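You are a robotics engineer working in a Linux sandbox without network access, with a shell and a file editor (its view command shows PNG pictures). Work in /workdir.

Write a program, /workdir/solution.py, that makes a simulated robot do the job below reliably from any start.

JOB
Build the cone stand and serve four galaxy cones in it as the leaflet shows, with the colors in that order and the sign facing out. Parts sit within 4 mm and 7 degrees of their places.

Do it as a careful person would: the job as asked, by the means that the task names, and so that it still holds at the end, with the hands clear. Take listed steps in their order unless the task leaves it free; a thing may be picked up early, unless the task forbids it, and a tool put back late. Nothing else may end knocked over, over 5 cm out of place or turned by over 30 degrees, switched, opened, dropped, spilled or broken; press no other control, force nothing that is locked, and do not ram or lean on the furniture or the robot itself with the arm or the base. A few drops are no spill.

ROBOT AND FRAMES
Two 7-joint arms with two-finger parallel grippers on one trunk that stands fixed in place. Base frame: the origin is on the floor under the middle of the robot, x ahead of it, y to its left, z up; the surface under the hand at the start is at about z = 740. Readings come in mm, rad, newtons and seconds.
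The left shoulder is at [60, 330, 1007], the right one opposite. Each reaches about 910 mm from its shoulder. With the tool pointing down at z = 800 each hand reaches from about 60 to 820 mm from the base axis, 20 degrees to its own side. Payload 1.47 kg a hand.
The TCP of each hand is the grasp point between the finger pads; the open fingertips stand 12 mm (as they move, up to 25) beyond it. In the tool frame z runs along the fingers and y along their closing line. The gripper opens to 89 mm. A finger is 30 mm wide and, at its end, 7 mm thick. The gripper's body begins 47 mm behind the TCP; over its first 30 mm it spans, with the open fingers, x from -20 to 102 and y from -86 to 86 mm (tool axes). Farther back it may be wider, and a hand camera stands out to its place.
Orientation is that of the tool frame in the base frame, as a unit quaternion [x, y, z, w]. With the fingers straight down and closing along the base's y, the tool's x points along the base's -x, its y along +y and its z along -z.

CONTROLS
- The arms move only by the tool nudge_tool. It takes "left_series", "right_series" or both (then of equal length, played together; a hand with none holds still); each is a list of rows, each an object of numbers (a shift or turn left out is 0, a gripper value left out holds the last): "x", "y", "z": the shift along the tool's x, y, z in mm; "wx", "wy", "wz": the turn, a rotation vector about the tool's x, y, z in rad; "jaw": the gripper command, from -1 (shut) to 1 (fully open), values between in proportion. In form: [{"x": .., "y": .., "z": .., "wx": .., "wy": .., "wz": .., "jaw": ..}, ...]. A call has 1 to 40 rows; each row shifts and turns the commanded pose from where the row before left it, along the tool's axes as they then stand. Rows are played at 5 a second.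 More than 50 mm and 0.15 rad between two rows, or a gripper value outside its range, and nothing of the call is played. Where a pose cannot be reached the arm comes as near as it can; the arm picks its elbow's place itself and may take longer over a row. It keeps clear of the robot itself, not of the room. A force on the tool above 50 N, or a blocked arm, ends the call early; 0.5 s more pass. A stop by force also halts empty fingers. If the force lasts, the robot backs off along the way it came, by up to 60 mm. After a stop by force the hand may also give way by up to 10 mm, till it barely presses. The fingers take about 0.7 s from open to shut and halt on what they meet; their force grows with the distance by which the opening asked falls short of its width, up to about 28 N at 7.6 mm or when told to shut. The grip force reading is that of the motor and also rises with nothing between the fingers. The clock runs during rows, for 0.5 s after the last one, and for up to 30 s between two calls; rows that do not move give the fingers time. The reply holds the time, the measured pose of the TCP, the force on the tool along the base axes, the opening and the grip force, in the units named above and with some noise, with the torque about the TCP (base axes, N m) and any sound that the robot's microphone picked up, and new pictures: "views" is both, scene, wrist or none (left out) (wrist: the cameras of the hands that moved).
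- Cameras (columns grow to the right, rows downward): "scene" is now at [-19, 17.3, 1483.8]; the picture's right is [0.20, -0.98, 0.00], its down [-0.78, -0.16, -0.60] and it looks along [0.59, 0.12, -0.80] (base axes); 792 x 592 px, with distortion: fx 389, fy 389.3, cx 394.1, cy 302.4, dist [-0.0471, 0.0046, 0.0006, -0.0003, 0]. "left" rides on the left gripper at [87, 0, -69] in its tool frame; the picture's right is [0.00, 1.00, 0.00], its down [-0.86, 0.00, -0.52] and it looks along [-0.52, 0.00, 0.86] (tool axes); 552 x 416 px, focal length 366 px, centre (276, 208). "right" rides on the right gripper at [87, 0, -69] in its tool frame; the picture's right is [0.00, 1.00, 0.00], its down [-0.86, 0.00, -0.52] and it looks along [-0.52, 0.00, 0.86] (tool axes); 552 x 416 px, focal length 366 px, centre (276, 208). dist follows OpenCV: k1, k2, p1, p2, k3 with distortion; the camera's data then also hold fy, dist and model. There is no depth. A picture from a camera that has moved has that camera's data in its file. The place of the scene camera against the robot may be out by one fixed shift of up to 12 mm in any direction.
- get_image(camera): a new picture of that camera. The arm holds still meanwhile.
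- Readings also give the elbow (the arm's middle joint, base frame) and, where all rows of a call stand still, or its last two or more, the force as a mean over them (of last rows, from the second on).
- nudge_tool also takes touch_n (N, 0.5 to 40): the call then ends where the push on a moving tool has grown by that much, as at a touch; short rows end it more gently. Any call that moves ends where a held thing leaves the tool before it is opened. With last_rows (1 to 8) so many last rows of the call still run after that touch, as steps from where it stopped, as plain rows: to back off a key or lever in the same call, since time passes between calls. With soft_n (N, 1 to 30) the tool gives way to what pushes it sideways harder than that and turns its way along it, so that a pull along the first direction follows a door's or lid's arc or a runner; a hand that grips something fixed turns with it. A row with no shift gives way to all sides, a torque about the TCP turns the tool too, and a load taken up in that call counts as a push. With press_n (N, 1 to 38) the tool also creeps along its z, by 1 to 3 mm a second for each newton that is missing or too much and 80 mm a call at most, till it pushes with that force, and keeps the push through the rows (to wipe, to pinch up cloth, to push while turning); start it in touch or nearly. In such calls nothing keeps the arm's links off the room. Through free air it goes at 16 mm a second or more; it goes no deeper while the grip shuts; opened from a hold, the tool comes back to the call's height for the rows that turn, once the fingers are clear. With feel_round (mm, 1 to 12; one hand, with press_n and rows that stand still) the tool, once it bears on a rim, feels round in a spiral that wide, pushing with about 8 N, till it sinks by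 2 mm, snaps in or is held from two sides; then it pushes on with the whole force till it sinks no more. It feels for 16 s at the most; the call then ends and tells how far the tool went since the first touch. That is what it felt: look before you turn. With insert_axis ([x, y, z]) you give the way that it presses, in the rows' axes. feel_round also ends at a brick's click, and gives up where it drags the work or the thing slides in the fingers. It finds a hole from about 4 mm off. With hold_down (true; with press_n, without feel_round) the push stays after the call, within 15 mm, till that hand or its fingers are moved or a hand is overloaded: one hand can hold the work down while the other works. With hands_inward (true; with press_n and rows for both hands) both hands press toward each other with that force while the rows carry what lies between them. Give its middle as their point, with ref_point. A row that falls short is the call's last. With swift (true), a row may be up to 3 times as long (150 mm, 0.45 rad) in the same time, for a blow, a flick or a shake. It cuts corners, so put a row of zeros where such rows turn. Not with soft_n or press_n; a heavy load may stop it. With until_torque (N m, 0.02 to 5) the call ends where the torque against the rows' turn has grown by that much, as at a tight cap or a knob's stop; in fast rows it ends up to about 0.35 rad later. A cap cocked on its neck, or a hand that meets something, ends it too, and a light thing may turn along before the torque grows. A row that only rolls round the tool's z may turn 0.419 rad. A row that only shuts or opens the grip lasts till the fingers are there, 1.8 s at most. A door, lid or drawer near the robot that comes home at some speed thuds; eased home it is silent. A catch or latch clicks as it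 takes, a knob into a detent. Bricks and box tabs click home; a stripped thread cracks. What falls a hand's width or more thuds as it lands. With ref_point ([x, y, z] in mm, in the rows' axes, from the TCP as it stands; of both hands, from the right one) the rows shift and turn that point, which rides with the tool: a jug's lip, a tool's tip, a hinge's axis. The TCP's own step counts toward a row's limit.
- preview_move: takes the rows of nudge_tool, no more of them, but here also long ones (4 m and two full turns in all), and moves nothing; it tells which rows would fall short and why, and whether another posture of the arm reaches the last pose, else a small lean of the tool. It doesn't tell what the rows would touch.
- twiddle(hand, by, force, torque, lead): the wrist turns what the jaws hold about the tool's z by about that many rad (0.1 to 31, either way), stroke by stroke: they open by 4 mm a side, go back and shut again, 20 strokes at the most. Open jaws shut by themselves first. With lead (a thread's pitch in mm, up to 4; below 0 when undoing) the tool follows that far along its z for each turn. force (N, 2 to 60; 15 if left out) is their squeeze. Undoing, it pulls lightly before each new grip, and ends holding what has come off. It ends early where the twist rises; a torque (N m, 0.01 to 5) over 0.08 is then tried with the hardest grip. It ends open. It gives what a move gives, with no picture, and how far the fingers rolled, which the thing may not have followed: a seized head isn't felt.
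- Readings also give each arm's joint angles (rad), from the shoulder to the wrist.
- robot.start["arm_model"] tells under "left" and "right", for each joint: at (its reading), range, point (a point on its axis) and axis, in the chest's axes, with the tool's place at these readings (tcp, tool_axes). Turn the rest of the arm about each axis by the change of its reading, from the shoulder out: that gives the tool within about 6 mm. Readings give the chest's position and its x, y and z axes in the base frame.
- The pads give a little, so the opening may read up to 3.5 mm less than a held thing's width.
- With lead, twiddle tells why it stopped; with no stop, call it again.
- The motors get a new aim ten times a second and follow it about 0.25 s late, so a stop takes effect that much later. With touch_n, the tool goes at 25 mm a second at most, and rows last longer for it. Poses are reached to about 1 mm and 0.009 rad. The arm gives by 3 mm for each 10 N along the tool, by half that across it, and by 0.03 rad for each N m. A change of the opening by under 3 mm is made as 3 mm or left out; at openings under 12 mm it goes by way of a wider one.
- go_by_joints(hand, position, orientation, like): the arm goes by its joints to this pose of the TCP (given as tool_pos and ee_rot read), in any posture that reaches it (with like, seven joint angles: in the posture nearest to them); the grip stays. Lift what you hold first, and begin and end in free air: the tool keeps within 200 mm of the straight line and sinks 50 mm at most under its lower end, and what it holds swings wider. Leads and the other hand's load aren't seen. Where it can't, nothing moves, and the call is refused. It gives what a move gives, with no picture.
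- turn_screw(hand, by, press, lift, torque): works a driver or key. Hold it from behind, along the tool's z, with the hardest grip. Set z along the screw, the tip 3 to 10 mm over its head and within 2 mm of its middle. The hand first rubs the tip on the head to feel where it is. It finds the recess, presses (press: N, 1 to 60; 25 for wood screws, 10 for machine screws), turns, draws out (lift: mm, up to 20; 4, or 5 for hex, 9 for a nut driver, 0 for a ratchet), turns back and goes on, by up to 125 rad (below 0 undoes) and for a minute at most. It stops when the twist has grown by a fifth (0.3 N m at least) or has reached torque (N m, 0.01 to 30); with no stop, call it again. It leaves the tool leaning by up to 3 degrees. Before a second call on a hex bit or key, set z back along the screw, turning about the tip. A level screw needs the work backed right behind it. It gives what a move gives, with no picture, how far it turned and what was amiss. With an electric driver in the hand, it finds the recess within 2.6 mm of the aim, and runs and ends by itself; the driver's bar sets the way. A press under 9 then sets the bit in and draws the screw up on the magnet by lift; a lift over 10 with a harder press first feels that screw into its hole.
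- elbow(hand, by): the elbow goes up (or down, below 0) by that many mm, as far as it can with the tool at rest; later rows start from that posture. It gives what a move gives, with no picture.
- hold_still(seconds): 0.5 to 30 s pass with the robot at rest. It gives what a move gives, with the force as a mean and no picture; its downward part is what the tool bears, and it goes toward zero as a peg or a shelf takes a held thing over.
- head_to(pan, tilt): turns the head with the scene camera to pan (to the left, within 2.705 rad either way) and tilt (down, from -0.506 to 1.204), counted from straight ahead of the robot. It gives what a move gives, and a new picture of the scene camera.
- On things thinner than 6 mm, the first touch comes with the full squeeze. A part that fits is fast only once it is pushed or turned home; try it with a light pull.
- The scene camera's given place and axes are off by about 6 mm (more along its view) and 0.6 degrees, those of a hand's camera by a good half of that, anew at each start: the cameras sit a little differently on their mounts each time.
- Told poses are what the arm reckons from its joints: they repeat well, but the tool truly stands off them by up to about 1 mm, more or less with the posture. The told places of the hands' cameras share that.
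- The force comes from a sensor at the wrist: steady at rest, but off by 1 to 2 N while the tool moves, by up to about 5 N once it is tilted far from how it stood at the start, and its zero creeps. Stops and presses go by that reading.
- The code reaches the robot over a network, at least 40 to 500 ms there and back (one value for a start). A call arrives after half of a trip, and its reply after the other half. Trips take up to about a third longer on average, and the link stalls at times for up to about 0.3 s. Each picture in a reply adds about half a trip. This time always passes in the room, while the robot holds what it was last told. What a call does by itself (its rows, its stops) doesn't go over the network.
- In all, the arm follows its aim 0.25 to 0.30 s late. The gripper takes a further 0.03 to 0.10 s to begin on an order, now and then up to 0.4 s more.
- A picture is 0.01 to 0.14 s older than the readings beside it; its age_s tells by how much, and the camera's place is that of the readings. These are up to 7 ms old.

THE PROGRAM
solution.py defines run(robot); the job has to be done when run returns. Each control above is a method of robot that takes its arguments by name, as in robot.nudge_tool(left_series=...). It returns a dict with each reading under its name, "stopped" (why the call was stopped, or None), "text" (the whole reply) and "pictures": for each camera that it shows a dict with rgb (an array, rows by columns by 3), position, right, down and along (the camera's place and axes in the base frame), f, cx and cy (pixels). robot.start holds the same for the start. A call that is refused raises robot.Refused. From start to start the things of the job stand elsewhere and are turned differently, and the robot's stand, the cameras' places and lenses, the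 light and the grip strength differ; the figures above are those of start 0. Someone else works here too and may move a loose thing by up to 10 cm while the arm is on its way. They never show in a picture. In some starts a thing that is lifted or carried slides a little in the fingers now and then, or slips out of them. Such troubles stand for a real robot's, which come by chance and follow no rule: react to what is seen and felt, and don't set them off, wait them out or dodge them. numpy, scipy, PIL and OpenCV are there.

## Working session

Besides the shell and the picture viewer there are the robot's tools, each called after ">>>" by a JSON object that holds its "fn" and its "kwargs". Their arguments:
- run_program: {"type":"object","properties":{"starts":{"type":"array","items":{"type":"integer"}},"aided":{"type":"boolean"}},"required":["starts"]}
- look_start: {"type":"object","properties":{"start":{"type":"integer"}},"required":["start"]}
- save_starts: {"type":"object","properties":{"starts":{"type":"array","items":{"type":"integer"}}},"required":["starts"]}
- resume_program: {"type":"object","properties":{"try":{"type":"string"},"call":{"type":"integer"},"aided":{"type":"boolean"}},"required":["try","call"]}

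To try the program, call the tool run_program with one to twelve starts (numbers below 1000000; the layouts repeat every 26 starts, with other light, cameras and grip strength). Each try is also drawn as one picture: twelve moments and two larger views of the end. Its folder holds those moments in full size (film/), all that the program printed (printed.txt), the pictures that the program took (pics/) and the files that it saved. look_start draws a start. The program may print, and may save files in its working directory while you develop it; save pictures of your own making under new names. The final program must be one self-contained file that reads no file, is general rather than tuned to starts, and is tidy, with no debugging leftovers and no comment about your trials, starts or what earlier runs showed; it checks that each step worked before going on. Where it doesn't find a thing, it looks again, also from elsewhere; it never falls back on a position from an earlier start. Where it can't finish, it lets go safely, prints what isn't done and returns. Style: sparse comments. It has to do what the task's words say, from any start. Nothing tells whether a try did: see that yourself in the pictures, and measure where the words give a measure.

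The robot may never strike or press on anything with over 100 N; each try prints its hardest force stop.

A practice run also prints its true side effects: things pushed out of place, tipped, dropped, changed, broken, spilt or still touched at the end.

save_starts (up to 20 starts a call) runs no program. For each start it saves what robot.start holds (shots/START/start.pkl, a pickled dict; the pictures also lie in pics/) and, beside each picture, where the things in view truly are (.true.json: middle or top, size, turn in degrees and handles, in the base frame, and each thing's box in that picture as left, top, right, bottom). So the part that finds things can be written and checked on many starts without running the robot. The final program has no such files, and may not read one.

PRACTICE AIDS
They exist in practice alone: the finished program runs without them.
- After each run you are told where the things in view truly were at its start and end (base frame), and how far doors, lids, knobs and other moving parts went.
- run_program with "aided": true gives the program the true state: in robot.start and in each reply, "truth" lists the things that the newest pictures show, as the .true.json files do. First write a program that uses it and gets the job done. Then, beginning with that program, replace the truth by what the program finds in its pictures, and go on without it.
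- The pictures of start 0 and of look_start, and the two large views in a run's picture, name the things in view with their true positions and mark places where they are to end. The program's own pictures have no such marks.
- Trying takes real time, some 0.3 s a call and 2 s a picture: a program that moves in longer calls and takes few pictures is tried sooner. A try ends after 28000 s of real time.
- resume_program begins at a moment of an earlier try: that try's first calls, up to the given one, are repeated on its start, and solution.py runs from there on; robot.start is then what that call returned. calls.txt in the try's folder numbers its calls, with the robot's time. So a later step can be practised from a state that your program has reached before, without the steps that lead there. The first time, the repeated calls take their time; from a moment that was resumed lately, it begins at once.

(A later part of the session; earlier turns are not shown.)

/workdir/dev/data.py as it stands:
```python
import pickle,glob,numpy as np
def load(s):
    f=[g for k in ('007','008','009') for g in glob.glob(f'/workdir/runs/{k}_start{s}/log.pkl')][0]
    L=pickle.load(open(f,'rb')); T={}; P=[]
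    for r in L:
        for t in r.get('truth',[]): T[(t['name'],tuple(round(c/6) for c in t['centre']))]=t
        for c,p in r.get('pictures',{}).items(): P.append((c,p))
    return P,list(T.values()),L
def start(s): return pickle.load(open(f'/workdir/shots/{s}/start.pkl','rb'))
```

```bash
cd /workdir/dev; cat src/g_job.py; cat h.py build.py lib.py x1.py
```

```text
# ---------------------------------------------------------------- the table

def pointing(x, y, z, azimuth=0, tilt=0):
    """The tool pointing down, or tilted outward, with its camera toward the azimuth."""
    return shift(x, y, z) @ turn("z", azimuth) @ turn("y", -tilt) @ turn("x", 180)


def looking_down(x, y, azimuth):
    return shift(x, y, TABLE + 430) @ turn("z", azimuth - 90) @ turn("x", 180) @ inverse(CAMERA)


PARKED = {"left": pointing(260, 640, 1100, 60), "right": pointing(260, -640, 1100, -60)}
SWEEP = {"left": [(380, 540, 15), (580, 660, 15), (800, 620, 10), (800, 430, 0), (620, 400, 0), (640, 170, 0),
                  (380, 250, 0)],
         "right": [(400, -330, 0), (600, -340, 0), (810, -300, 0), (780, -130, 10), (610, -50, 15), (380, -40, 15)]}
COUNTS = {"ball": 4, "cone": 4, "pillar": 2}


class Table:
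    """What is known of the things on the table, and the looking that keeps it true."""

    def __init__(self, robot):
        readings = dict(robot.start)
        self.robot, self.arms = robot, [Arm(robot, side, readings) for side in HANDS]
        self.things, self.order = [], []

    def all(self, *kinds):
        return [thing for thing in self.things if thing.kind in kinds]

    def the(self, kind):
        return self.all(kind)[0]

    def but(self, *things):
        return [thing for thing in self.things if not any(thing is other for other in things)]

    def use(self, arm):
        """Takes the other hand out of the way."""
        for other in self.arms:
            if other is not arm and distance(other.T, PARKED[other.side]) > 20:
                other.travel(PARKED[other.side], self.things)
        return arm

    def look_from(self, arm, poses):
        self.use(arm).open_to(OPEN)
        views = []
        for T in poses:
            arm.travel(T, self.things)
            views.append(arm.look())
        return views

    def survey(self):
        for arm in self.arms:
            arm.swing(PARKED[arm.side])
        scene = View(self.robot.get_image(camera="scene")["pictures"]["scene"], np.eye(4))
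        seen = {arm: self.look_from(arm, [looking_down(*spot) for spot in SWEEP[arm.side]]) for arm in self.arms}
        views = sum(seen.values(), [])
        self.things = search("leaflet", [scene] + views, [], 1, area=((600, 1000), (-300, 500)))
        base = search("base", views, self.things, 1)[0]
        base = settle([base, base.at(base.T @ turn("z", 180))], views, self.things)[0]
        self.things.append(base)
        for arm in self.arms[::-1]:
            seen[arm] += self.look_from(arm, viewpoints(arm, base, self.things, 340, 4, (10, 25, 40)))
            found = calibrate(base, seen[arm])
            if found is None:
                raise Trouble(f"the {arm.side} camera could not be checked against the base")
            arm.mount, base.T = found
            for view in seen[arm]:
                view.remount(arm.mount)
        self.recognise(sum(seen.values(), []))

    def add(self, guesses, views, slack=6.0):
        thing, share, _ = settle(guesses, views, self.all("leaflet", "topping board"), slack)
        if share < 0.4:
            raise Trouble(f"the {thing} was not found")
        self.things.append(thing)
        return thing

    def recognise(self, views):
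        flip = turn("z", 180)
        leaflet = self.the("leaflet")
        leaflet.T = settle([leaflet], views, [])[0].T
        rail = search("rail", views, self.things, 1)[0]
        rail = self.add([rail.at(rail.T @ shift(x)) for x in (0, -68, 68)], views)
        under = frame(UP, rail.T[:3, 0], [*rail.p[:2], TABLE])
        self.add([Thing("cone board", T @ shift(y=52)) for T in (under, under @ flip)], views, 3)
        board = search("topping board", views, [leaflet], 1)[0]
        board = self.add([board, board.at(board.T @ shift(-20, 40) @ flip @ shift(20, -40))], views)
        self.add([Thing("sign", board.T @ shift(146, -15, 32) @ turn("z", -90))], views, 1)
        for x in WAFER_X:
            self.add([Thing("wafer", board.T @ shift(x, -48, 43.5))], views, 1)
        for kind, count in COUNTS.items():
            self.things += self.seek(kind, count, views)
        balls = self.all("ball")
        for i, name in name_colours([colour_of(ball, views) for ball in balls], list(COLOURS)).items():
            balls[i].colour = name
        self.order = list(COLOURS)

    def seek(self, kind, count, views, **where):
        """Things of a kind that the views show and that aren't known yet."""
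        ignored = self.all("leaflet", kind, *{"ball": ["sign"], "cone": ["ball"],
                                              "pillar": ["base", "rail", "sign", "wafer", "ball", "cone"]}[kind])
        rack = self.the("cone board").T
        guesses = [Thing("cone", rack @ shift(x, 50, 63)) for x in RACK_X if kind == "cone"]
        return find(kind, count, views, ignored, self.things, guesses, **where)

    def renew(self, thing, views, slack=3.0, hiding=()):
        """Corrects a thing's pose from the views. Tells whether they bear it out."""
        found, share, count = fit(thing, views, spread_of(thing, slack), self.but(thing) + list(hiding), (14, 9, 6, 4, 3, 2))
        note("renew", thing, found, share, count)
        if share < 0.5 or count < 25:
            return False
        thing.T = found.T
        return True


# ---------------------------------------------------------------- the job

# Per kind: how far above its seat a part begins to enter, and how far above it it may be let go.
ENTRY = {"sign": 12, "pillar": 9, "rail": 9, "cone": 92, "ball": 9, "wafer": 28}
LET_GO = {"sign": 0, "pillar": 0, "rail": 0, "cone": 4, "ball": 8, "wafer": 2}
HOVER = 22.0


class Job(Table):
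    def seat(self, kind, slot):
        """The pose in which a part is to end."""
        if kind in ("ball", "wafer"):
            below = self.seated["cone" if kind == "ball" else "ball", slot]
            return below.T @ shift(z=71 if kind == "ball" else 32)
        x, y, z = {"sign": (0, SLOT_Y, 23), "pillar": (PILLAR_X[slot % 2], ROW_Y, 42), "rail": (0, ROW_Y, 79),
                   "cone": (CONE_X[slot], ROW_Y, 51.5)}[kind]
        return self.the("base").T @ shift(x, y, z)

    def pick_costs(self, arm, part):
        grips, (turns, fuss) = GRIPS[part.kind], takings(part.kind)
        poses = part.T @ turns @ grips.T[:, None]
        return awkwardness(arm, poses, grips.width[:, None], grips.play, self.but(part)) + fuss + grips.cost[:, None]

    def put_costs(self, arm, part, goal, holds, widths, rise):
        poses = goal @ GRIPS[part.kind].spins @ holds[:, None]
        return awkwardness(arm, poses, widths[:, None], 10, self.but(part), rise)

    def seat_costs(self, arm, part, seat, wanted):
        grips, cost = GRIPS[part.kind], np.full(len(wanted), np.inf)
        if wanted.any():
            cost[wanted] = self.put_costs(arm, part, seat @ shift(z=LET_GO[part.kind]), grips.T[wanted],
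                                          grips.width[wanted], ENTRY[part.kind] + HOVER).min(1)
        return cost

    def best_taking(self, part, costs):
        """The cheapest (cost, arm, grip, turn) by which the part can also be lifted out."""
        grips, turns = GRIPS[part.kind], takings(part.kind)[0]
        ranked = sorted(((cost[tuple(at)], n, *at) for n, cost in enumerate(costs) for at in np.argwhere(cost < np.inf)))
        for cost, n, grip, spin in ranked[:25]:
            arm, held = self.arms[n], part.at(part.T @ turns[spin])
            T = held.T @ grips.T[grip]
            if (arm.solve(T @ shift(z=-STAND_OFF))[1][0]
                    and way_out(arm, T, held, grips.width[grip], self.but(part)) is not None):
                return cost, arm, grip, turns[spin]
        return None

    def plan(self, part, seat):
        picks = [self.pick_costs(arm, part) for arm in self.arms]
        return self.best_taking(part, [cost + self.seat_costs(arm, part, seat, cost.min(1) < np.inf)[:, None]
                                       for arm, cost in zip(self.arms, picks)])

    def take(self, part, seat, arm, grip, spin):
        grips = GRIPS[part.kind]
        for _ in range(4):
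            hold, width = spin @ grips.T[grip], grips.width[grip]
            self.use(arm).open_to(width + grips.play)
            arm.travel(part.T @ hold @ shift(z=-STAND_OFF), self.things)
            if not self.renew(part, [arm.look()]):
                raise Trouble(f"the {part} is no longer where it was")
            T, held = part.T @ hold, part.at(part.T @ spin)
            way = way_out(arm, T, held, width, self.but(part))
            if way is not None:
                break
            _, arm, grip, spin = self.plan(part, seat)
            note("replan", arm.side, grip)
        else:
            raise Trouble(f"the {part} can't be lifted that way")
        arm.slide(T @ shift(z=-STAND_OFF + 10))
        arm.reach(T, 5, touch_n=7)
        arm.open_to(self.squeeze(part, width))
        note("gripped", part, arm.gap, width)
        if abs(arm.gap - width) > 7:
            raise Trouble(f"the grip on the {part} failed")
        arm.load = held.at(inverse(arm.T) @ held.T)
        self.things.remove(part)
        for T in way:
            stopped = arm.slide(T, 5, touch_n=20)
            if stopped:
                raise Trouble(f"lifting the {part}: {stopped}")

    def squeeze(self, part, width):
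        return 0

    def weigh_up(self, arm, view):
        """Measures how the load sits in the fingers."""
        load = arm.load.at(view.tool @ arm.load.T)
        along = np.abs(arm.load.T[1, :3])
        spread = np.r_[np.where(along > 0.7, 0.7, 1.5), np.where(along > 0.7, 3, 1)]
        found, share, count = fit(load, [view], spread, (), (14, 9, 6, 4, 3, 2))
        note("weigh", load, found, share, count)
        if share > 0.5:
            arm.load.T = inverse(view.tool) @ found.T

    def tool_for(self, arm, goal):
        """The tool's pose that puts the load at the goal with the least turn from the present one."""
        now = arm.T @ arm.load.T
        if len(GRIPS[arm.load.kind].spins) > 2:
            goal = frame(goal[:3, 2], now[:3, 0], goal[:3, 3])
        elif goal[:3, 0] @ now[:3, 0] < 0 and arm.load.kind == "rail":
            goal = goal @ turn("z", 180)
        return goal @ inverse(arm.load.T)

    def put(self, arm, part, slot):
        kind = part.kind
        seat, rise = self.seat(kind, slot), ENTRY[kind] + HOVER
        hold = inverse(arm.load.T)
        cost = self.put_costs(arm, part, seat @ shift(z=LET_GO[kind]), hold[None], np.array([arm.gap]), rise)[0]
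        arm.travel(seat @ shift(z=rise) @ GRIPS[kind].spins[cost.argmin()] @ hold, self.things)
        view = arm.look()
        self.weigh_up(arm, view)
        below = {"ball": "cone", "wafer": "ball"}.get(kind)
        self.renew(self.seated[below, slot] if below else self.the("base"), [view], 2, [arm.load.at(arm.T @ arm.load.T)])
        seat = self.seat(kind, slot)
        T = self.tool_for(arm, seat)
        up = seat[:3, 2]
        arm.reach(moved(T, up * (ENTRY[kind] + 8)))
        for dx, dy, _ in np.vstack([ring(0, 0, 1), ring(1, 0, 6), ring(2.2, 0, 10)]):
            aim = moved(T, [dx, dy, 0])
            arm.reach(moved(aim, up * (ENTRY[kind] + 3)), 3)
            if kind == "cone":
                arm.slide(moved(aim, up * 22), 5, touch_n=5)
            stopped = arm.slide(moved(aim, up * (LET_GO[kind] / 2 - 1.5)), 1.2, touch_n=5)
            left = (arm.T[:3, 3] - T[:3, 3]) @ up
            note("insert", kind, (dx, dy), left, stopped, arm.read("force"))
            if left < LET_GO[kind] + 3:
                break
            arm.slide(moved(arm.T, up * (ENTRY[kind] + 3 - left)), 3)
        else:
            raise Trouble(f"the {part} doesn't go in")
        arm.open_to(arm.gap + 10)
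        part.T, arm.load = self.tool_for(arm, seat) @ arm.load.T, None
        self.things.append(part)
        self.seated[kind, slot] = part
        arm.slide(arm.T @ shift(z=-25), 5)
        arm.slide(arm.T @ shift(z=25 - STAND_OFF))
        self.renew(part, [arm.look()])

    def run(self):
        self.seated = {}
        self.survey()
        self.build()

    def build(self):
        for kind in GRIPS:
            for slot in range(len(self.all(kind))):
                if (kind, slot) in self.seated:
                    continue
                note("step", kind, slot)
                loose = [part for part in self.all(kind) if part not in self.seated.values()
                         and (kind != "ball" or part.colour == self.order[slot])]
                plans = [(plan, part) for part in loose for plan in [self.plan(part, self.seat(kind, slot))] if plan]
                (cost, arm, grip, spin), part = min(plans, key=lambda pair: pair[0][0])
                note("plan", part, slot, cost, arm.side, grip)
                self.take(part, self.seat(kind, slot), arm, grip, spin)
                self.put(arm, part, slot)
        self.use(None)


def note(*what):
    pass


def run(robot):
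    Job(robot).run()
import pickle,traceback,time as _time
class Rec:
    def __init__(s,r): s.r=r; s.start=r.start; s.Refused=r.Refused; s.log=[]; s.n=0; s.t=0
    def __getattr__(s,n):
        def f(**k):
            x=getattr(s.r,n)(**k); s.n+=1
            y={a:b for a,b in x.items() if a!='text'}; y['call']=(n,k); y['n']=s.n
            if x.get('pictures'):
                y['pictures']={c:{**p,'rgb':cv2.imencode('.jpg',p['rgb'],[1,96])[1]} for c,p in x['pictures'].items()}
                s.npic+=1
            s.log.append(y); s.t=x.get('clock',s.t); return x
        return f
    npic=0
_R=None;_J=None;_OUT=open('notes.txt','w');_EV=[];_CK={};_STATE=None
def dump_state(J):
    keep={k:v for k,v in J.__dict__.items() if k not in('robot','arms') and not callable(v)}
    def enc(x):
        if isinstance(x,Thing): return ('THING',[i for i,t in enumerate(J.things) if t is x][0])
        if isinstance(x,dict): return {k:enc(v) for k,v in x.items()}
        if isinstance(x,list): return [enc(v) for v in x]
        return x
    return pickle.dumps({'things':[{k:v for k,v in t.__dict__.items() if k!='model'} for t in J.things],'rest':enc(keep),'mounts':[a.mount for a in J.arms]})
def load_state(J,b):
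    d=pickle.loads(b); th=[]
    for x in d['things']:
        t=Thing(x['kind'],x['T']); t.__dict__.update(x); th.append(t)
    def dec(x):
        if isinstance(x,tuple) and len(x)==2 and x[0]=='THING': return th[x[1]]
        if isinstance(x,dict): return {k:dec(v) for k,v in x.items()}
        if isinstance(x,list): return [dec(v) for v in x]
        return x
    J.__dict__.update(dec(d['rest']))
    for a,m in zip(J.arms,d['mounts']): a.mount=m
def _f(x):
    if isinstance(x,Thing): return f'{x}@{x.p.round(1).tolist()}^{x.T[:2,2].round(3).tolist()}'
    if isinstance(x,(float,np.floating)): return f'{x:.2f}'
    if isinstance(x,(np.ndarray,tuple)): return str(np.round(x,1).tolist())
    return str(x)
def _true(t):
    nm={'cone':'waffle','ball':f'{t.colour} ice','base':'stand base'}.get(t.kind,t.kind)
    for r in _R.log[::-1]:
        if r.get('truth'):
            c=[x for x in r['truth'] if nm in x['name']]
            if not c: return ''
            x=min(c,key=lambda x:np.linalg.norm(t.p-x['centre']))
            return f" err{(t.p-x['centre']).round(1).tolist()} tilt{angle(t.axis,UP):.1f}/{x['tilt']}"
    return ''
def note(*w):
    s=f'[{_R.n} p{_R.npic-1} {_R.t:.0f}s] '
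    if w[0] in('renew','weigh'):
        d=w[2].p-w[1].p; s+=f'{w[0]} {w[1]} {w[2].p.round(1).tolist()} d{d.round(1).tolist()} {angle(w[1].axis,w[2].axis):.1f}deg sh{w[3]:.2f} n{w[4]}'+_true(w[2])
        _EV.append((w[0],_R.npic-1,w[1].kind,w[1].T.copy(),w[2].T.copy(),[(t.kind,t.T.copy(),t.colour) for t in _J.things if t is not w[1]]))
    elif w[0]=='step':
        _CK[_R.n]=dump_state(_J); s+='step '+' '.join(map(_f,w[1:]))
    else: s+=' '.join(map(_f,w))
    _OUT.write(s+'\n'); _OUT.flush()
def run(robot):
    global _R,_J
    _R=Rec(robot); _J=Job(_R); t0=_time.process_time()
    rec=_J.recognise
    def recognise(v):
        try: rec(v)
        finally:
            pickle.dump([(t.kind,t.T,t.colour) for t in _J.things],open('world.pkl','wb'))
            _OUT.write(''.join(f'   {_f(t)}\n' for t in _J.things))
    _J.recognise=recognise
    try:
        if _STATE: _R.n=_STATE[0]; load_state(_J,_STATE[1]); _J.build()
        else: _J.run()
    except Exception: print(traceback.format_exc()[-600:]); _OUT.write(traceback.format_exc())
    finally:
        pickle.dump({'log':_R.log,'mounts':{a.side:a.mount for a in _J.arms},'ev':_EV,'ck':_CK},open('log.pkl','wb'))
        _OUT.write(f'cpu {_time.process_time()-t0:.0f}\n'); _OUT.flush()
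import glob,sys,pickle
src=''.join(open(f).read().rstrip('\n')+'\n' if i==0 else '\n\n'+open(f).read().strip('\n')+'\n' for i,f in enumerate(sorted(glob.glob('/workdir/dev/src/*.py'))))
for extra in sys.argv[1:]:
    if ':' in extra:
        run,n=extra.split(':'); ck=pickle.load(open(glob.glob(f'/workdir/runs/{run}*/log.pkl')[0],'rb'))['ck']
        src+=f'\n_STATE=({n},{ck[int(n)]!r})\n'
    else: src+='\n\n'+open('/workdir/dev/'+extra).read()
open('/workdir/solution.py','w').write(src)
import glob,sys,pickle,time
sys.path.insert(0,'/workdir/dev')
for _f in sorted(glob.glob('/workdir/dev/src/*.py')): exec(compile(open(_f).read(),_f,'exec'))
from data import load,start
from sheet import sheet
def draw(view,things,others=(),sc=2,col=(0,255,0),im=None):
    if im is None: im=cv2.resize(np.clip(view.rgb,0,255).astype(np.uint8),None,fx=sc,fy=sc,interpolation=cv2.INTER_CUBIC)
    for t in things:
        for pts,n,cue in outline(t,view,[o for o in others if o is not t]):
            for u,v in (view.project(pts)+0.5)*sc: 
                if 0<=int(v)<im.shape[0]-1 and 0<=int(u)<im.shape[1]-1: im[int(v):int(v)+2,int(u):int(u)+2]=col
    return im
def run_views(run):
    d=pickle.load(open(glob.glob(f'/workdir/runs/{run}*/log.pkl')[0],'rb')); V=[]; R={}
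    for r in d['log']:
        R.update(r)
        for c,p in r.get('pictures',{}).items():
            V.append((c,p,R.get(c+'_finger_gap'),r.get('truth')))
    def get(i):
        c,p,g,t=V[i]; v=View({**p,'rgb':cv2.imdecode(p['rgb'],1)},d['mounts'].get(c,np.eye(4)),g); v.truth=t; v.side=c; return v
    return d,get,len(V)
def _goto(self,part,ok):
    grips=GRIPS[part.kind]
    costs=[np.where(ok[:,None],self.pick_costs(a,part),np.inf) for a in self.arms]
    got=self.best_taking(part,costs)
    if not got: return None
    cost,arm,grip,spin=got; hold=spin@grips.T[grip]; w=grips.width[grip]
    self.use(arm).open_to(w+grips.play)
    arm.travel(part.T@hold@shift(z=-STAND_OFF),self.things)
    self.renew(part,[arm.look()]); T=part.T@hold
    arm.slide(T@shift(z=-60)); arm.reach(T,5,touch_n=7)
    return arm,grip,T,w
def _exp(self):
    g=GRIPS['cone']; n=0
    for part in sorted(self.all('cone'),key=lambda c:c.p[0]):
      try:
        r=_goto(self,part,g.width>50.5 if n!=2 else (g.width>30)&(g.width<46))
        if not r: continue
        arm,grip,T,w=r; out=[]
        seq=[[46,45.5,45,44.5,44,43.5,43],[46,46.3,46.6,46.9,47.2,47.5,47.8],list(np.round(w-1.7-np.array([3.3,3.3,3.8,4.3,4.8,5.3]),1)),[45.7]*7][n]; n+=1
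        for a in seq:
            arm.open_to(w+6); arm.open_to(a)
            out.append(f"{a}:{arm.gap}/{arm.read('grip_force')}")
        arm.open_to(w+12)
        print(part.p[:2].round(),grip,round(w,1),*out)
        arm.slide(T@shift(z=-70))
      except Trouble as e: print(e)
    for part,a in zip(self.all('wafer'),(0,7,8,9.5)):
      try:
        r=_goto(self,part,GRIPS['wafer'].width>0)
        if not r: continue
        arm,grip,T,w=r; arm.open_to(a); print('roll',a,arm.gap,arm.read('grip_force'),end='; ')
        arm.open_to(25); arm.slide(T@shift(z=-70))
      except Trouble as e: print(e)
Job.build=_exp
```

View /workdir/start0/pics/000_scene.png

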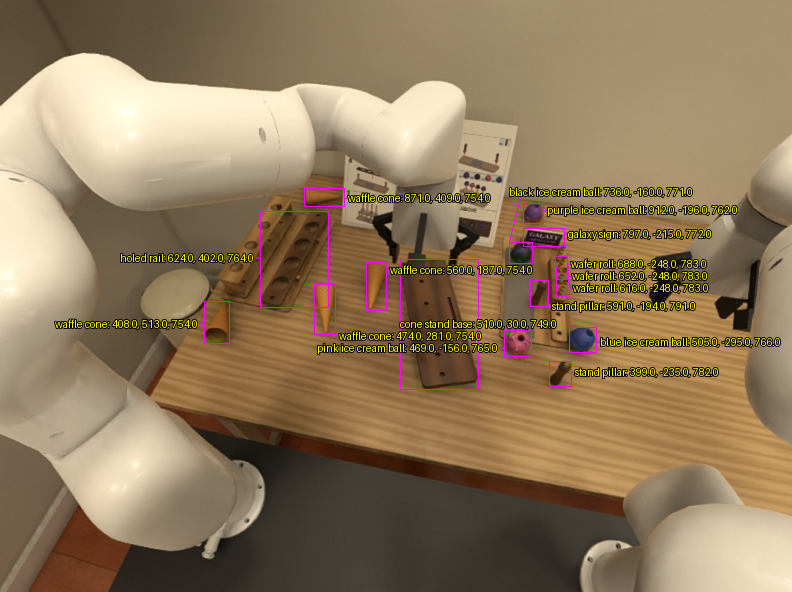

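```bash
cd /workdir/dev; cat t_map.py t_far.py t_ev.py t_all.py data.py sheet.py t_true.py; ls /workdir/runs/018_start7 /workdir/runs/018_start7/pics | head -40; ls /workdir/*.png /tmp/*.png 2>/dev/null | head -30
```

```text
from lib import *
COL={'cone':(40,140,230),'base':(40,60,110),'rail':(40,60,110),'pillar':(0,0,0),'sign':(200,0,200),'wafer':(0,0,200),'leaflet':(230,230,230),'cone board':(150,190,210),'topping board':(170,170,170)}
BC={'blue':(255,80,0),'pink':(180,120,255),'black':(30,30,30),'purple':(160,0,120)}
def plot(W,sc=0.36,label='',box=(200,1020,-480,760)):
    x0,x1,y0,y1=box
    im=np.full((int((x1-x0)*sc),int((y1-y0)*sc),3),255,np.uint8)
    px=lambda p:np.c_[(y1-p[:,1])*sc,(x1-p[:,0])*sc].round().astype(np.int32)
    items=[(carry(t.T,s.corners),t) for t in W for s in t.model.solids]
    for c,t in sorted(items,key=lambda a:a[0][:,2].max()):
        col=BC.get(t.colour) or COL[t.kind]; h=cv2.convexHull(px(c))
        cv2.fillConvexPoly(im,h,col)
        if 'board' in t.kind: cv2.polylines(im,[h],True,(90,90,90))
    for y in (330,-330):
        for r in (725,874): cv2.polylines(im,[px(ring(r,0,200,60,y))],True,(0,200,0))
    cv2.putText(im,str(label),(4,im.shape[0]-6),0,0.7,(0,0,255),2); im[0]=0; im[:,0]=0
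    return im
if __name__=='__main__':
    WW=pickle.load(open('true_worlds.pkl','rb'))
    ims=[plot([Thing(*w) for w in WW[s]],label=s) for s in range(26)]+[None]*2
    ims=[i if i is not None else ims[0]*0 for i in ims]
    cv2.imwrite('/tmp/m1.png',np.vstack([np.hstack(ims[i:i+4]) for i in range(0,16,4)]))
    cv2.imwrite('/tmp/m2.png',np.vstack([np.hstack(ims[i:i+4]) for i in range(16,28,4)]))
from lib import *
import multiprocessing as mp
WW=pickle.load(open('true_worlds.pkl','rb'))
def one(s):
    W=[Thing(*w) for w in WW[s]]; S=start(s); K={h:Linkage(S,h) for h in HANDS}; out=''
    for c in W:
        if c.kind not in('cone','ball','pillar'): continue
        O=[w for w in W if w is not c and w.kind not in ('rail','sign') and (w.kind not in('pillar',) or c.kind=='pillar') and (w.kind!='cone' or c.kind!='ball')]
        if c.kind=='pillar': O=[w for w in W if w is not c and w.kind!='sign']
        g=GRIPS[c.kind]; turns,_=takings(c.kind); best=np.inf
        for k in K.values(): best=min(best,awkwardness(k,c.T@turns@g.T[:,None],g.width[:,None],g.play,O).min())
        if best<np.inf: continue
        k=K['left' if c.p[1]>0 else 'right']
        top=carry(c.T,[[0,0,55 if c.kind=='cone' else 0]])[0]; d=top-k.shoulder
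        out+=f"\n{s} {c.kind} r={np.hypot(*d[:2]):.0f} z={top[2]:.0f} off={(heading(c.axis)-heading(d)+180)%360-180:.0f} tilt={angle(c.axis,UP):.0f}"
        if c.kind=='cone':
            for depth,play in((6,6),(4,3)):
                G=Grips('cone',[(0,z,0) for z in (57,50,25,0,-25)],range(-165,166,10),(depth,),45,play,4)
                T=(c.T@G.spins@G.T[:,None]).reshape(-1,4,4); w=np.repeat(G.width,len(G.spins))
                sp=k.spare(T); live=np.flatnonzero((sp>-40)&(T[:,2,2]<0))
                room=np.concatenate([hand_room(T[p],w[p]+play,O,5) for p in np.array_split(live,20)])
                ok=live[room>0.3]
                if len(ok):
                    i=ok[sp[ok].argmax()]; out+=f" | spare {sp[i]:.0f} w{w[i]:.0f} tilt{angle(T[i,:3,2],-UP):.0f} pitch{angle(T[i,:3,2],-c.axis):.0f}"
                else: out+=' | none'
    return out
if __name__=='__main__':
    print(''.join(mp.Pool(2).map(one,range(26))))
from lib import *
d,get,n=run_views(sys.argv[1]); ims=[]; lab=[]
for a in sys.argv[2:]:
    i=int(a); v=get(i); im=None
    for w,pi,kind,T0,T1,oth in d['ev']:
        if pi==i: im=draw(v,[Thing(kind,T1)],[Thing(*o) for o in oth] if w=='renew' else [],im=im,col=(0,255,0) if w=='weigh' else (0,255,255))
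    ims.append(im if im is not None else v.rgb.astype(np.uint8)); lab.append(a)
sheet(ims,'/tmp/a.png',3,1.1,lab)
from lib import *
d,get,n=run_views(sys.argv[1]); W=[Thing(*w) for w in pickle.load(open(glob.glob(f'/workdir/runs/{sys.argv[1]}*/world.pkl')[0],'rb'))]
idx=[int(a) for a in sys.argv[2:]] or range(1,min(n,21))
sheet([draw(get(i),W,W) for i in idx],'/tmp/a.png',5 if len(idx)>9 else 3,0.7 if len(idx)>9 else 1.1,list(idx))
import pickle,glob,numpy as np
def load(s):
    f=[g for k in ('007','008','009') for g in glob.glob(f'/workdir/runs/{k}_start{s}/log.pkl')][0]
    L=pickle.load(open(f,'rb')); T={}; P=[]
    for r in L:
        for t in r.get('truth',[]): T[(t['name'],tuple(round(c/6) for c in t['centre']))]=t
        for c,p in r.get('pictures',{}).items(): P.append((c,p))
    return P,list(T.values()),L
def start(s): return pickle.load(open(f'/workdir/shots/{s}/start.pkl','rb'))
import pickle,cv2,numpy as np,sys
def pics(run):
    L=pickle.load(open(run+'/log.pkl','rb'))
    return [p for r in L for c,p in r.get('pictures',{}).items()]
def sheet(ims,name,cols=3,sc=1.0,labels=None):
    ims=[cv2.resize(im[...,::-1],(int(552*sc),int(416*sc)),interpolation=cv2.INTER_CUBIC) for im in ims]
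    for i,im in enumerate(ims): cv2.putText(im,str(labels[i] if labels else i),(5,22),0,0.7,(0,255,255),2)
    while len(ims)%cols: ims.append(ims[0]*0)
    cv2.imwrite(name,np.vstack([np.hstack(ims[i:i+cols]) for i in range(0,len(ims),cols)]))
if __name__=='__main__':
    P=pics(sys.argv[1]); idx=[int(a) for a in sys.argv[3:]] or range(len(P))
    sheet([P[i]['rgb'] for i in idx],sys.argv[2],labels=list(idx)); print(len(P))
from lib import *
WW=pickle.load(open('worlds.pkl','rb')); out=[]
NM={'cone':'waffle','base':'stand base','rail':'holed'}
for s in range(26):
    P,T,L=load(s); W=[Thing(*w) for w in WW[s]]
    def tr(t):
        nm=f'{t.colour} ice' if t.kind=='ball' else NM.get(t.kind,t.kind)
        c=[x for x in T if nm in x['name']]
        return min(c,key=lambda x:np.linalg.norm(t.p-x['centre'])) if c else None
    bad=[]
    for t in W:
        x=tr(t)
        if x is None or t.kind=='wafer': continue
        e=np.linalg.norm(t.p-x['centre'])
        if e>15: bad.append((t.kind,round(e)))
        if t.kind in('base','rail','sign'): t.T=pose(p=x['centre'])@turn('z',x['yaw'])
        else:
            h=heading(t.axis if t.axis[2]>-.5 else -t.axis); t.T=pose(p=x['centre'])@turn('z',h)@turn('y',x['tilt'])
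    g=lambda k:[t for t in W if t.kind==k]
    old=g('topping board')[0].T.copy()
    g('topping board')[0].T=g('sign')[0].T@inverse(shift(146,-15,32)@turn('z',-90))
    for w,x in zip(g('wafer'),WAFER_X): w.T=g('topping board')[0].T@shift(x,-48,43)
    cb=g('cone board')[0]; r=g('rail')[0].T
    if r[:3,0]@cb.T[:3,0]<0: r=r@turn('z',180)
    cb.T=r@shift(0,52,-24)
    lf=g('leaflet')[0]; lf.T=frame(UP,lf.T[:3,0],[*lf.p[:2],740])
    print(s,bad,round(float(distance(old,g('topping board')[0].T))),{k:len(g(k)) for k in COUNTS},end=' | ')
    out.append([(t.kind,t.T,t.colour) for t in W])
pickle.dump(out,open('true_worlds.pkl','wb'))
/workdir/runs/018_start7:
calls.txt
film
film.png
log.pkl
notes.txt
pics
printed.txt
solution.py
world.pkl

/workdir/runs/018_start7/pics:
000_left.json
000_left.png
000_right.json
000_right.png
000_scene.json
000_scene.png
004_scene.json
004_scene.png
009_left.json
009_left.png
012_left.json
012_left.png
016_left.json
016_left.png
020_left.json
020_left.png
023_left.json
023_left.png
027_left.json
027_left.png
031_left.json
031_left.png
038_right.json
038_right.png
041_right.json
041_right.png
045_right.json
045_right.png
/tmp/a.png
/tmp/m1.png
/tmp/m2.png
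```

```bash
cd /workdir; cat runs/018_start7/notes.txt | cut -c1-200
```

```text
   leaflet@[767.3, 105.9, 742.7]^[0.014, 0.005]
   base@[444.3, 74.6, 751.0]^[-0.002, 0.001]
   rail@[650.0, 371.5, 766.1]^[0.001, 0.001]
   cone board@[650.0, 420.4, 742.1]^[0.001, 0.0]
   topping board@[650.3, -199.8, 742.5]^[-0.001, -0.009]
   sign@[796.7, -214.5, 773.7]^[-0.025, 0.001]
   wafer@[615.7, -247.6, 785.4]^[-0.01, 0.003]
   wafer@[651.6, -247.5, 785.2]^[-0.009, 0.003]
   wafer@[687.4, -247.7, 785.3]^[-0.007, 0.005]
   wafer@[723.7, -247.4, 785.3]^[-0.017, -0.003]
   black ball@[891.2, -273.2, 765.0]^[0.004, -0.013]
   pink ball@[677.3, 96.5, 764.8]^[-0.038, -0.009]
   purple ball@[540.3, -186.9, 774.5]^[-0.011, -0.005]
   blue ball@[723.6, -313.8, 765.5]^[-0.011, -0.001]
   cone@[614.2, 267.5, 756.3]^[-0.958, 0.216]
   cone@[527.0, 524.3, 756.0]^[-0.976, 0.109]
   cone@[486.9, 271.3, 756.0]^[0.001, -0.986]
   cone@[452.6, 463.0, 763.3]^[-0.897, 0.435]
   pillar@[739.9, -154.3, 793.0]^[-0.001, -0.0]
   pillar@[627.0, -177.7, 794.0]^[-0.0, 0.001]
[76 p21 164s] step sign 0
[76 p21 164s] plan sign@[796.7, -214.5, 773.7]^[-0.025, 0.001] 0 4.78 right 8
[87 p22 216s] renew sign [797.3, -214.3, 773.6] d[0.6, 0.2, -0.1] 0.8deg sh0.99 n212 err[0.3, 0.7, 1.6] tilt0.7/0
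[91 p22 224s] ask 0 6.00
[92 p22 226s] gripped sign@[797.3, -214.3, 773.6]^[-0.012, -0.0] 5.90 6.00
[97 p23 236s] weigh sign [428.7, 35.6, 807.6] d[0.3, 0.1, -0.0] 0.3deg sh0.87 n118 err[-0.3, -0.4, 1.6] tilt0.6/1
[97 p23 236s] renew base [444.7, 73.9, 751.8] d[0.4, -0.8, 0.8] 0.1deg sh0.96 n239 err[-0.3, -0.1, 2.8] tilt0.1/0
[103 p23 246s] insert sign [0.0, 0.0] 0.76 None [-1.1, -1.4, 4.3]
[108 p24 254s] renew sign [428.7, 35.2, 776.3] d[-0.2, 0.2, 1.5] 0.2deg sh0.99 n267 err[-0.3, 0.2, 2.3] tilt0.2/0
[108 p24 254s] step pillar 0
[108 p24 254s] plan pillar@[627.0, -177.7, 794.0]^[-0.0, 0.001] 0 0.21 right 12
[112 p25 266s] renew pillar [627.0, -177.8, 792.1] d[0.0, -0.1, -1.9] 0.0deg sh1.00 n50 err[-1.0, 0.2, 1.1] tilt0.0/0
[116 p25 273s] ask 0 21.91
[117 p25 275s] gripped pillar@[627.0, -177.8, 792.1]^[0.0, 0.0] 21.60 21.91
[122 p26 286s] weigh pillar [311.8, 140.9, 824.1] d[0.0, -0.0, 0.0] 0.0deg sh0.02 n1 err[-1.2, -1.1, 1.1] tilt0.0/0
[122 p26 286s] renew base [444.0, 73.5, 751.4] d[-0.7, -0.4, -0.4] 0.0deg sh0.89 n212 err[-1.0, -0.5, 2.4] tilt0.0/0
[127 p26 294s] insert pillar [0.0, 0.0] -0.79 None [0.2, -0.4, 0.0]
[132 p27 301s] renew pillar [309.6, 144.0, 793.8] d[-2.7, 1.7, 0.4] 0.8deg sh0.10 n6 err[-3.4, 1.0, 2.8] tilt0.9/0
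[132 p27 301s] step pillar 1
[132 p27 301s] plan pillar@[739.9, -154.3, 793.0]^[-0.001, -0.0] 1 0.28 right 12
[136 p28 312s] renew pillar [740.1, -154.6, 791.7] d[0.2, -0.3, -1.2] 0.1deg sh1.00 n51 err[-0.9, 0.4, 0.7] tilt0.1/0
[140 p28 320s] ask 0 21.91
[141 p28 322s] gripped pillar@[740.1, -154.6, 791.7]^[0.001, -0.001] 21.60 21.91
[146 p29 331s] weigh pillar [585.2, 30.0, 823.9] d[-0.4, -0.1, 0.2] 0.8deg sh0.15 n7 err[-0.8, -1.0, 0.9] tilt1.1/0
[146 p29 331s] renew base [444.3, 73.3, 752.1] d[0.3, -0.1, 0.7] 0.1deg sh0.95 n125 err[-0.7, -0.7, 3.1] tilt0.1/0
[153 p29 342s] insert pillar [0.0, 0.0] -1.71 None [-0.1, -0.4, 0.1]
[158 p30 349s] renew pillar [589.7, 28.0, 794.7] d[3.0, -2.9, 0.4] 1.0deg sh0.12 n7 err[2.7, -3.0, 3.7] tilt1.0/0
[158 p30 349s] step rail 0
[158 p30 349s] plan rail@[650.0, 371.5, 766.1]^[0.001, 0.001] 0 4.18 left 2
[163 p31 364s] renew rail [650.8, 371.7, 765.5] d[0.8, 0.1, -0.6] 0.0deg sh0.98 n425 err[-0.2, 0.7, 1.5] tilt0.0/0
[167 p31 372s] ask 0 54.00
[168 p31 373s] gripped rail@[650.8, 371.7, 765.5]^[0.001, 0.0] 54.00 54.00
[173 p32 384s] weigh rail [447.2, 86.7, 862.5] d[0.5, -0.7, 0.7] 0.2deg sh0.93 n298 err[0.2, -0.3, 1.5] tilt0.3/0
[173 p32 384s] renew base [445.6, 74.4, 751.5] d[1.3, 1.0, -0.6] 0.0deg sh0.25 n32 err[0.6, 0.4, 2.5] tilt0.1/0
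[180 p32 395s] insert rail [0.0, 0.0] -0.94 None [0.5, -0.1, 1.4]
[185 p33 401s] renew rail [449.8, 86.4, 829.9] d[0.4, 0.1, -1.2] 0.0deg sh0.67 n289 err[0.8, -0.6, 1.9] tilt0.1/0
[185 p33 401s] step cone 0
[185 p33 401s] plan cone@[452.6, 463.0, 763.3]^[-0.897, 0.435] 0 2.23 left 26
[189 p34 424s] renew cone [455.4, 466.0, 761.8] d[2.8, 3.0, -1.5] 3.4deg sh0.93 n207 err[0.4, -1.0, 0.8] tilt87.2/87
[193 p34 432s] ask 48.50 51.00
[194 p34 434s] gripped cone@[455.4, 466.0, 761.8]^[-0.874, 0.484] 48.80 51.00
[200 p35 450s] weigh cone [353.3, 123.8, 914.4] d[-0.6, 0.2, -2.0] 3.2deg sh0.46 n101 err[10.3, 26.8, -5.6] tilt3.3/26
[200 p35 450s] renew base [444.8, 76.8, 751.4] d[0.4, 3.5, -0.7] 0.0deg sh0.85 n41 err[-0.2, 2.8, 2.4] tilt0.1/0
[208 p35 466s] insert cone [0.0, 0.0] 0.63 None [0.4, 0.3, -0.1]
[213 p36 473s] renew cone [356.3, 127.7, 801.3] d[0.9, -0.4, -1.5] 1.3deg sh0.17 n35 err[47.3, 73.7, 29.3] tilt1.2/79
[213 p36 473s] step cone 1
[213 p36 473s] plan cone@[527.0, 524.3, 756.0]^[-0.976, 0.109] 1 2.56 left 25
[218 p37 501s] renew cone [528.8, 525.2, 754.0] d[1.8, 0.9, -1.9] 1.1deg sh0.89 n194 err[-0.2, 1.2, 0.0] tilt78.7/79
[222 p37 509s] ask 47.50 51.00
[223 p37 512s] gripped cone@[528.8, 525.2, 754.0]^[-0.976, 0.093] 47.20 51.00
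[229 p38 528s] weigh cone [416.5, 101.3, 916.3] d[0.1, -0.3, 0.4] 1.0deg sh0.14 n30 err[107.5, 47.3, 144.3] tilt0.7/79
[229 p38 528s] renew base [443.3, 74.8, 750.9] d[-1.5, -2.0, -0.4] 0.0deg sh0.92 n139 err[-1.7, 0.8, 1.9] tilt0.0/0
[237 p38 545s] insert cone [0.0, 0.0] 1.24 None [1.1, -0.8, -0.8]
[242 p39 551s] renew cone [417.6, 100.4, 802.4] d[0.6, -0.3, -0.0] 1.2deg sh0.12 n27 err[108.6, 46.4, 30.4] tilt1.1/79
[242 p39 551s] step cone 2
[242 p39 551s] plan cone@[614.2, 267.5, 756.3]^[-0.958, 0.216] 2 4.25 left 27
[247 p40 571s] renew cone [617.1, 266.9, 755.9] d[3.0, -0.6, -0.5] 3.7deg sh0.77 n159 err[2.1, -0.1, 1.9] tilt82.7/78
[251 p40 578s] ask 46.50 51.00
[252 p40 580s] gripped cone@[617.1, 266.9, 755.9]^[-0.97, 0.206] 49.10 51.00
[258 p41 598s] weigh cone [479.5, 74.3, 916.9] d[-0.3, -0.2, 0.5] 4.0deg sh1.00 n226 err[1.5, 0.3, -2.1] tilt3.9/5
[258 p41 598s] renew base [445.1, 75.8, 750.3] d[1.8, 1.0, -0.6] 0.1deg sh0.69 n59 err[0.1, 1.8, 1.3] tilt0.1/0
[266 p41 614s] insert cone [0.0, 0.0] 2.25 None [0.0, 0.2, 3.5]
[271 p42 621s] renew cone [483.4, 78.0, 801.4] d[1.6, 2.2, -0.5] 4.6deg sh0.73 n143 err[2.4, 3.0, -4.6] tilt4.7/1
[271 p42 621s] step cone 3
[271 p42 621s] plan cone@[486.9, 271.3, 756.0]^[0.001, -0.986] 3 5.06 left 30
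[275 p43 630s] renew cone [487.3, 271.5, 756.2] d[0.4, 0.2, 0.2] 1.1deg sh0.89 n216 err[-0.7, 0.5, 2.2] tilt81.4/79
[279 p43 638s] ask 45.50 51.00
[280 p43 639s] gripped cone@[487.3, 271.5, 756.2]^[-0.002, -0.989] 48.10 51.00
[285 p44 652s] weigh cone [544.4, 48.9, 914.2] d[0.4, 0.5, -1.0] 1.0deg sh0.78 n142 err[0.4, 2.9, -0.8] tilt1.4/3
[285 p44 652s] renew base [445.1, 75.8, 750.3] d[0.0, 0.0, 0.0] 0.0deg sh0.00 n0 err[0.1, 1.8, 1.3] tilt0.1/0
[293 p44 666s] insert cone [0.0, 0.0] 11.86 stopped in row 12 (left hand): the force on the tool changed by as much as was asked; the commanded pose now lies on the row's line, as far along as the too
[299 p44 683s] insert cone [1.0, 0.0] 11.26 stopped in row 12 (left hand): the force on the tool changed by as much as was asked; the commanded pose now lies on the row's line, as far along as the too
[305 p44 700s] insert cone [0.5, 0.9] 10.96 stopped in row 13 (left hand): the force on the tool changed by as much as was asked; the commanded pose now lies on the row's line, as far along as the too
[311 p44 717s] insert cone [-0.5, 0.9] 10.36 stopped in row 13 (left hand): the force on the tool changed by as much as was asked; the commanded pose now lies on the row's line, as far along as the to
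[317 p44 734s] insert cone [-1.0, 0.0] 10.37 stopped in row 13 (left hand): the force on the tool changed by as much as was asked; the commanded pose now lies on the row's line, as far along as the to
[322 p44 750s] insert cone [-0.5, -0.9] 10.36 stopped in row 13 (left hand): the force on the tool changed by as much as was asked; the commanded pose now lies on the row's line, as far along as the t
[328 p44 769s] insert cone [0.5, -0.9] -0.04 None [2.0, -0.5, 1.8]
[333 p45 776s] renew cone [544.2, 49.2, 803.9] d[-0.4, -0.7, 1.9] 1.8deg sh0.90 n190 err[0.2, 1.2, -2.1] tilt1.7/2
[333 p45 776s] step ball 0
[333 p45 776s] plan blue ball@[723.6, -313.8, 765.5]^[-0.011, -0.001] 0 5.00 right 6
[338 p46 794s] renew blue ball [724.9, -315.0, 767.2] d[1.3, -1.2, 1.7] 2.8deg sh0.76 n135 err[-0.1, -1.0, 5.2] tilt3.1/0
[342 p46 802s] ask 0 52.92
[343 p46 803s] gripped blue ball@[724.9, -315.0, 767.2]^[-0.027, -0.047] 53.60 52.92
[348 p47 815s] weigh blue ball [355.6, 129.2, 903.6] d[0.3, 1.7, 0.4] 1.7deg sh0.66 n137 err[0.6, 1.2, 4.6] tilt1.6/3
[348 p47 815s] renew cone [355.4, 127.2, 802.7] d[-0.0, -0.9, -0.0] 1.7deg sh0.17 n22 err[46.4, 73.2, 30.7] tilt1.7/79
[355 p47 826s] insert ball [0.0, 0.0] 1.46 None [0.3, -0.2, -1.2]
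[360 p48 832s] renew blue ball [358.6, 130.8, 872.0] d[3.2, 2.7, -1.7] 1.7deg sh0.24 n42 err[3.6, 5.8, 26.0] tilt1.7/0
[360 p48 832s] step ball 1
[360 p48 832s] plan pink ball@[677.3, 96.5, 764.8]^[-0.038, -0.009] 1 5.20 left 6
[368 p49 854s] renew pink ball [679.1, 96.6, 766.4] d[1.8, 0.1, 1.6] 3.8deg sh0.71 n123 err[1.1, 0.6, 4.4] tilt2.2/0
[372 p49 861s] ask 0 52.92
[373 p49 863s] gripped pink ball@[679.1, 96.6, 766.4]^[0.025, -0.029] 53.60 52.92
[378 p50 872s] weigh pink ball [418.5, 98.6, 903.3] d[1.9, -0.5, 0.7] 3.6deg sh0.65 n99 err[1.5, -1.4, 4.3] tilt3.4/2
[378 p50 872s] renew cone [417.2, 100.5, 802.4] d[0.1, -0.1, -0.0] 2.0deg sh0.17 n21 err[-63.8, 25.5, -3.6] tilt1.9/0
[385 p50 883s] insert ball [0.0, 0.0] 1.49 None [-0.1, -0.6, -0.9]
[390 p51 890s] renew pink ball [416.7, 101.0, 874.0] d[-0.3, 0.4, 0.6] 11.0deg sh0.18 n31 err[-1.3, 1.0, 28.0] tilt11.0/0
[390 p51 890s] step ball 2
Traceback (most recent call last):
  File "solution.py", line 1320, in run
    else: _J.run()
          ~~~~~~^^
  File "solution.py", line 1226, in run
    self.build()
    ~~~~~~~~~~^^
  File "solution.py", line 1237, in build
    (cost, arm, grip, spin), part = min(plans, key=lambda pair: pair[0][0])
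                                    ~~~^^^^^^^^^^^^^^^^^^^^^^^^^^^^^^^^^^^^
ValueError: min() iterable argument is empty
cpu 153
```

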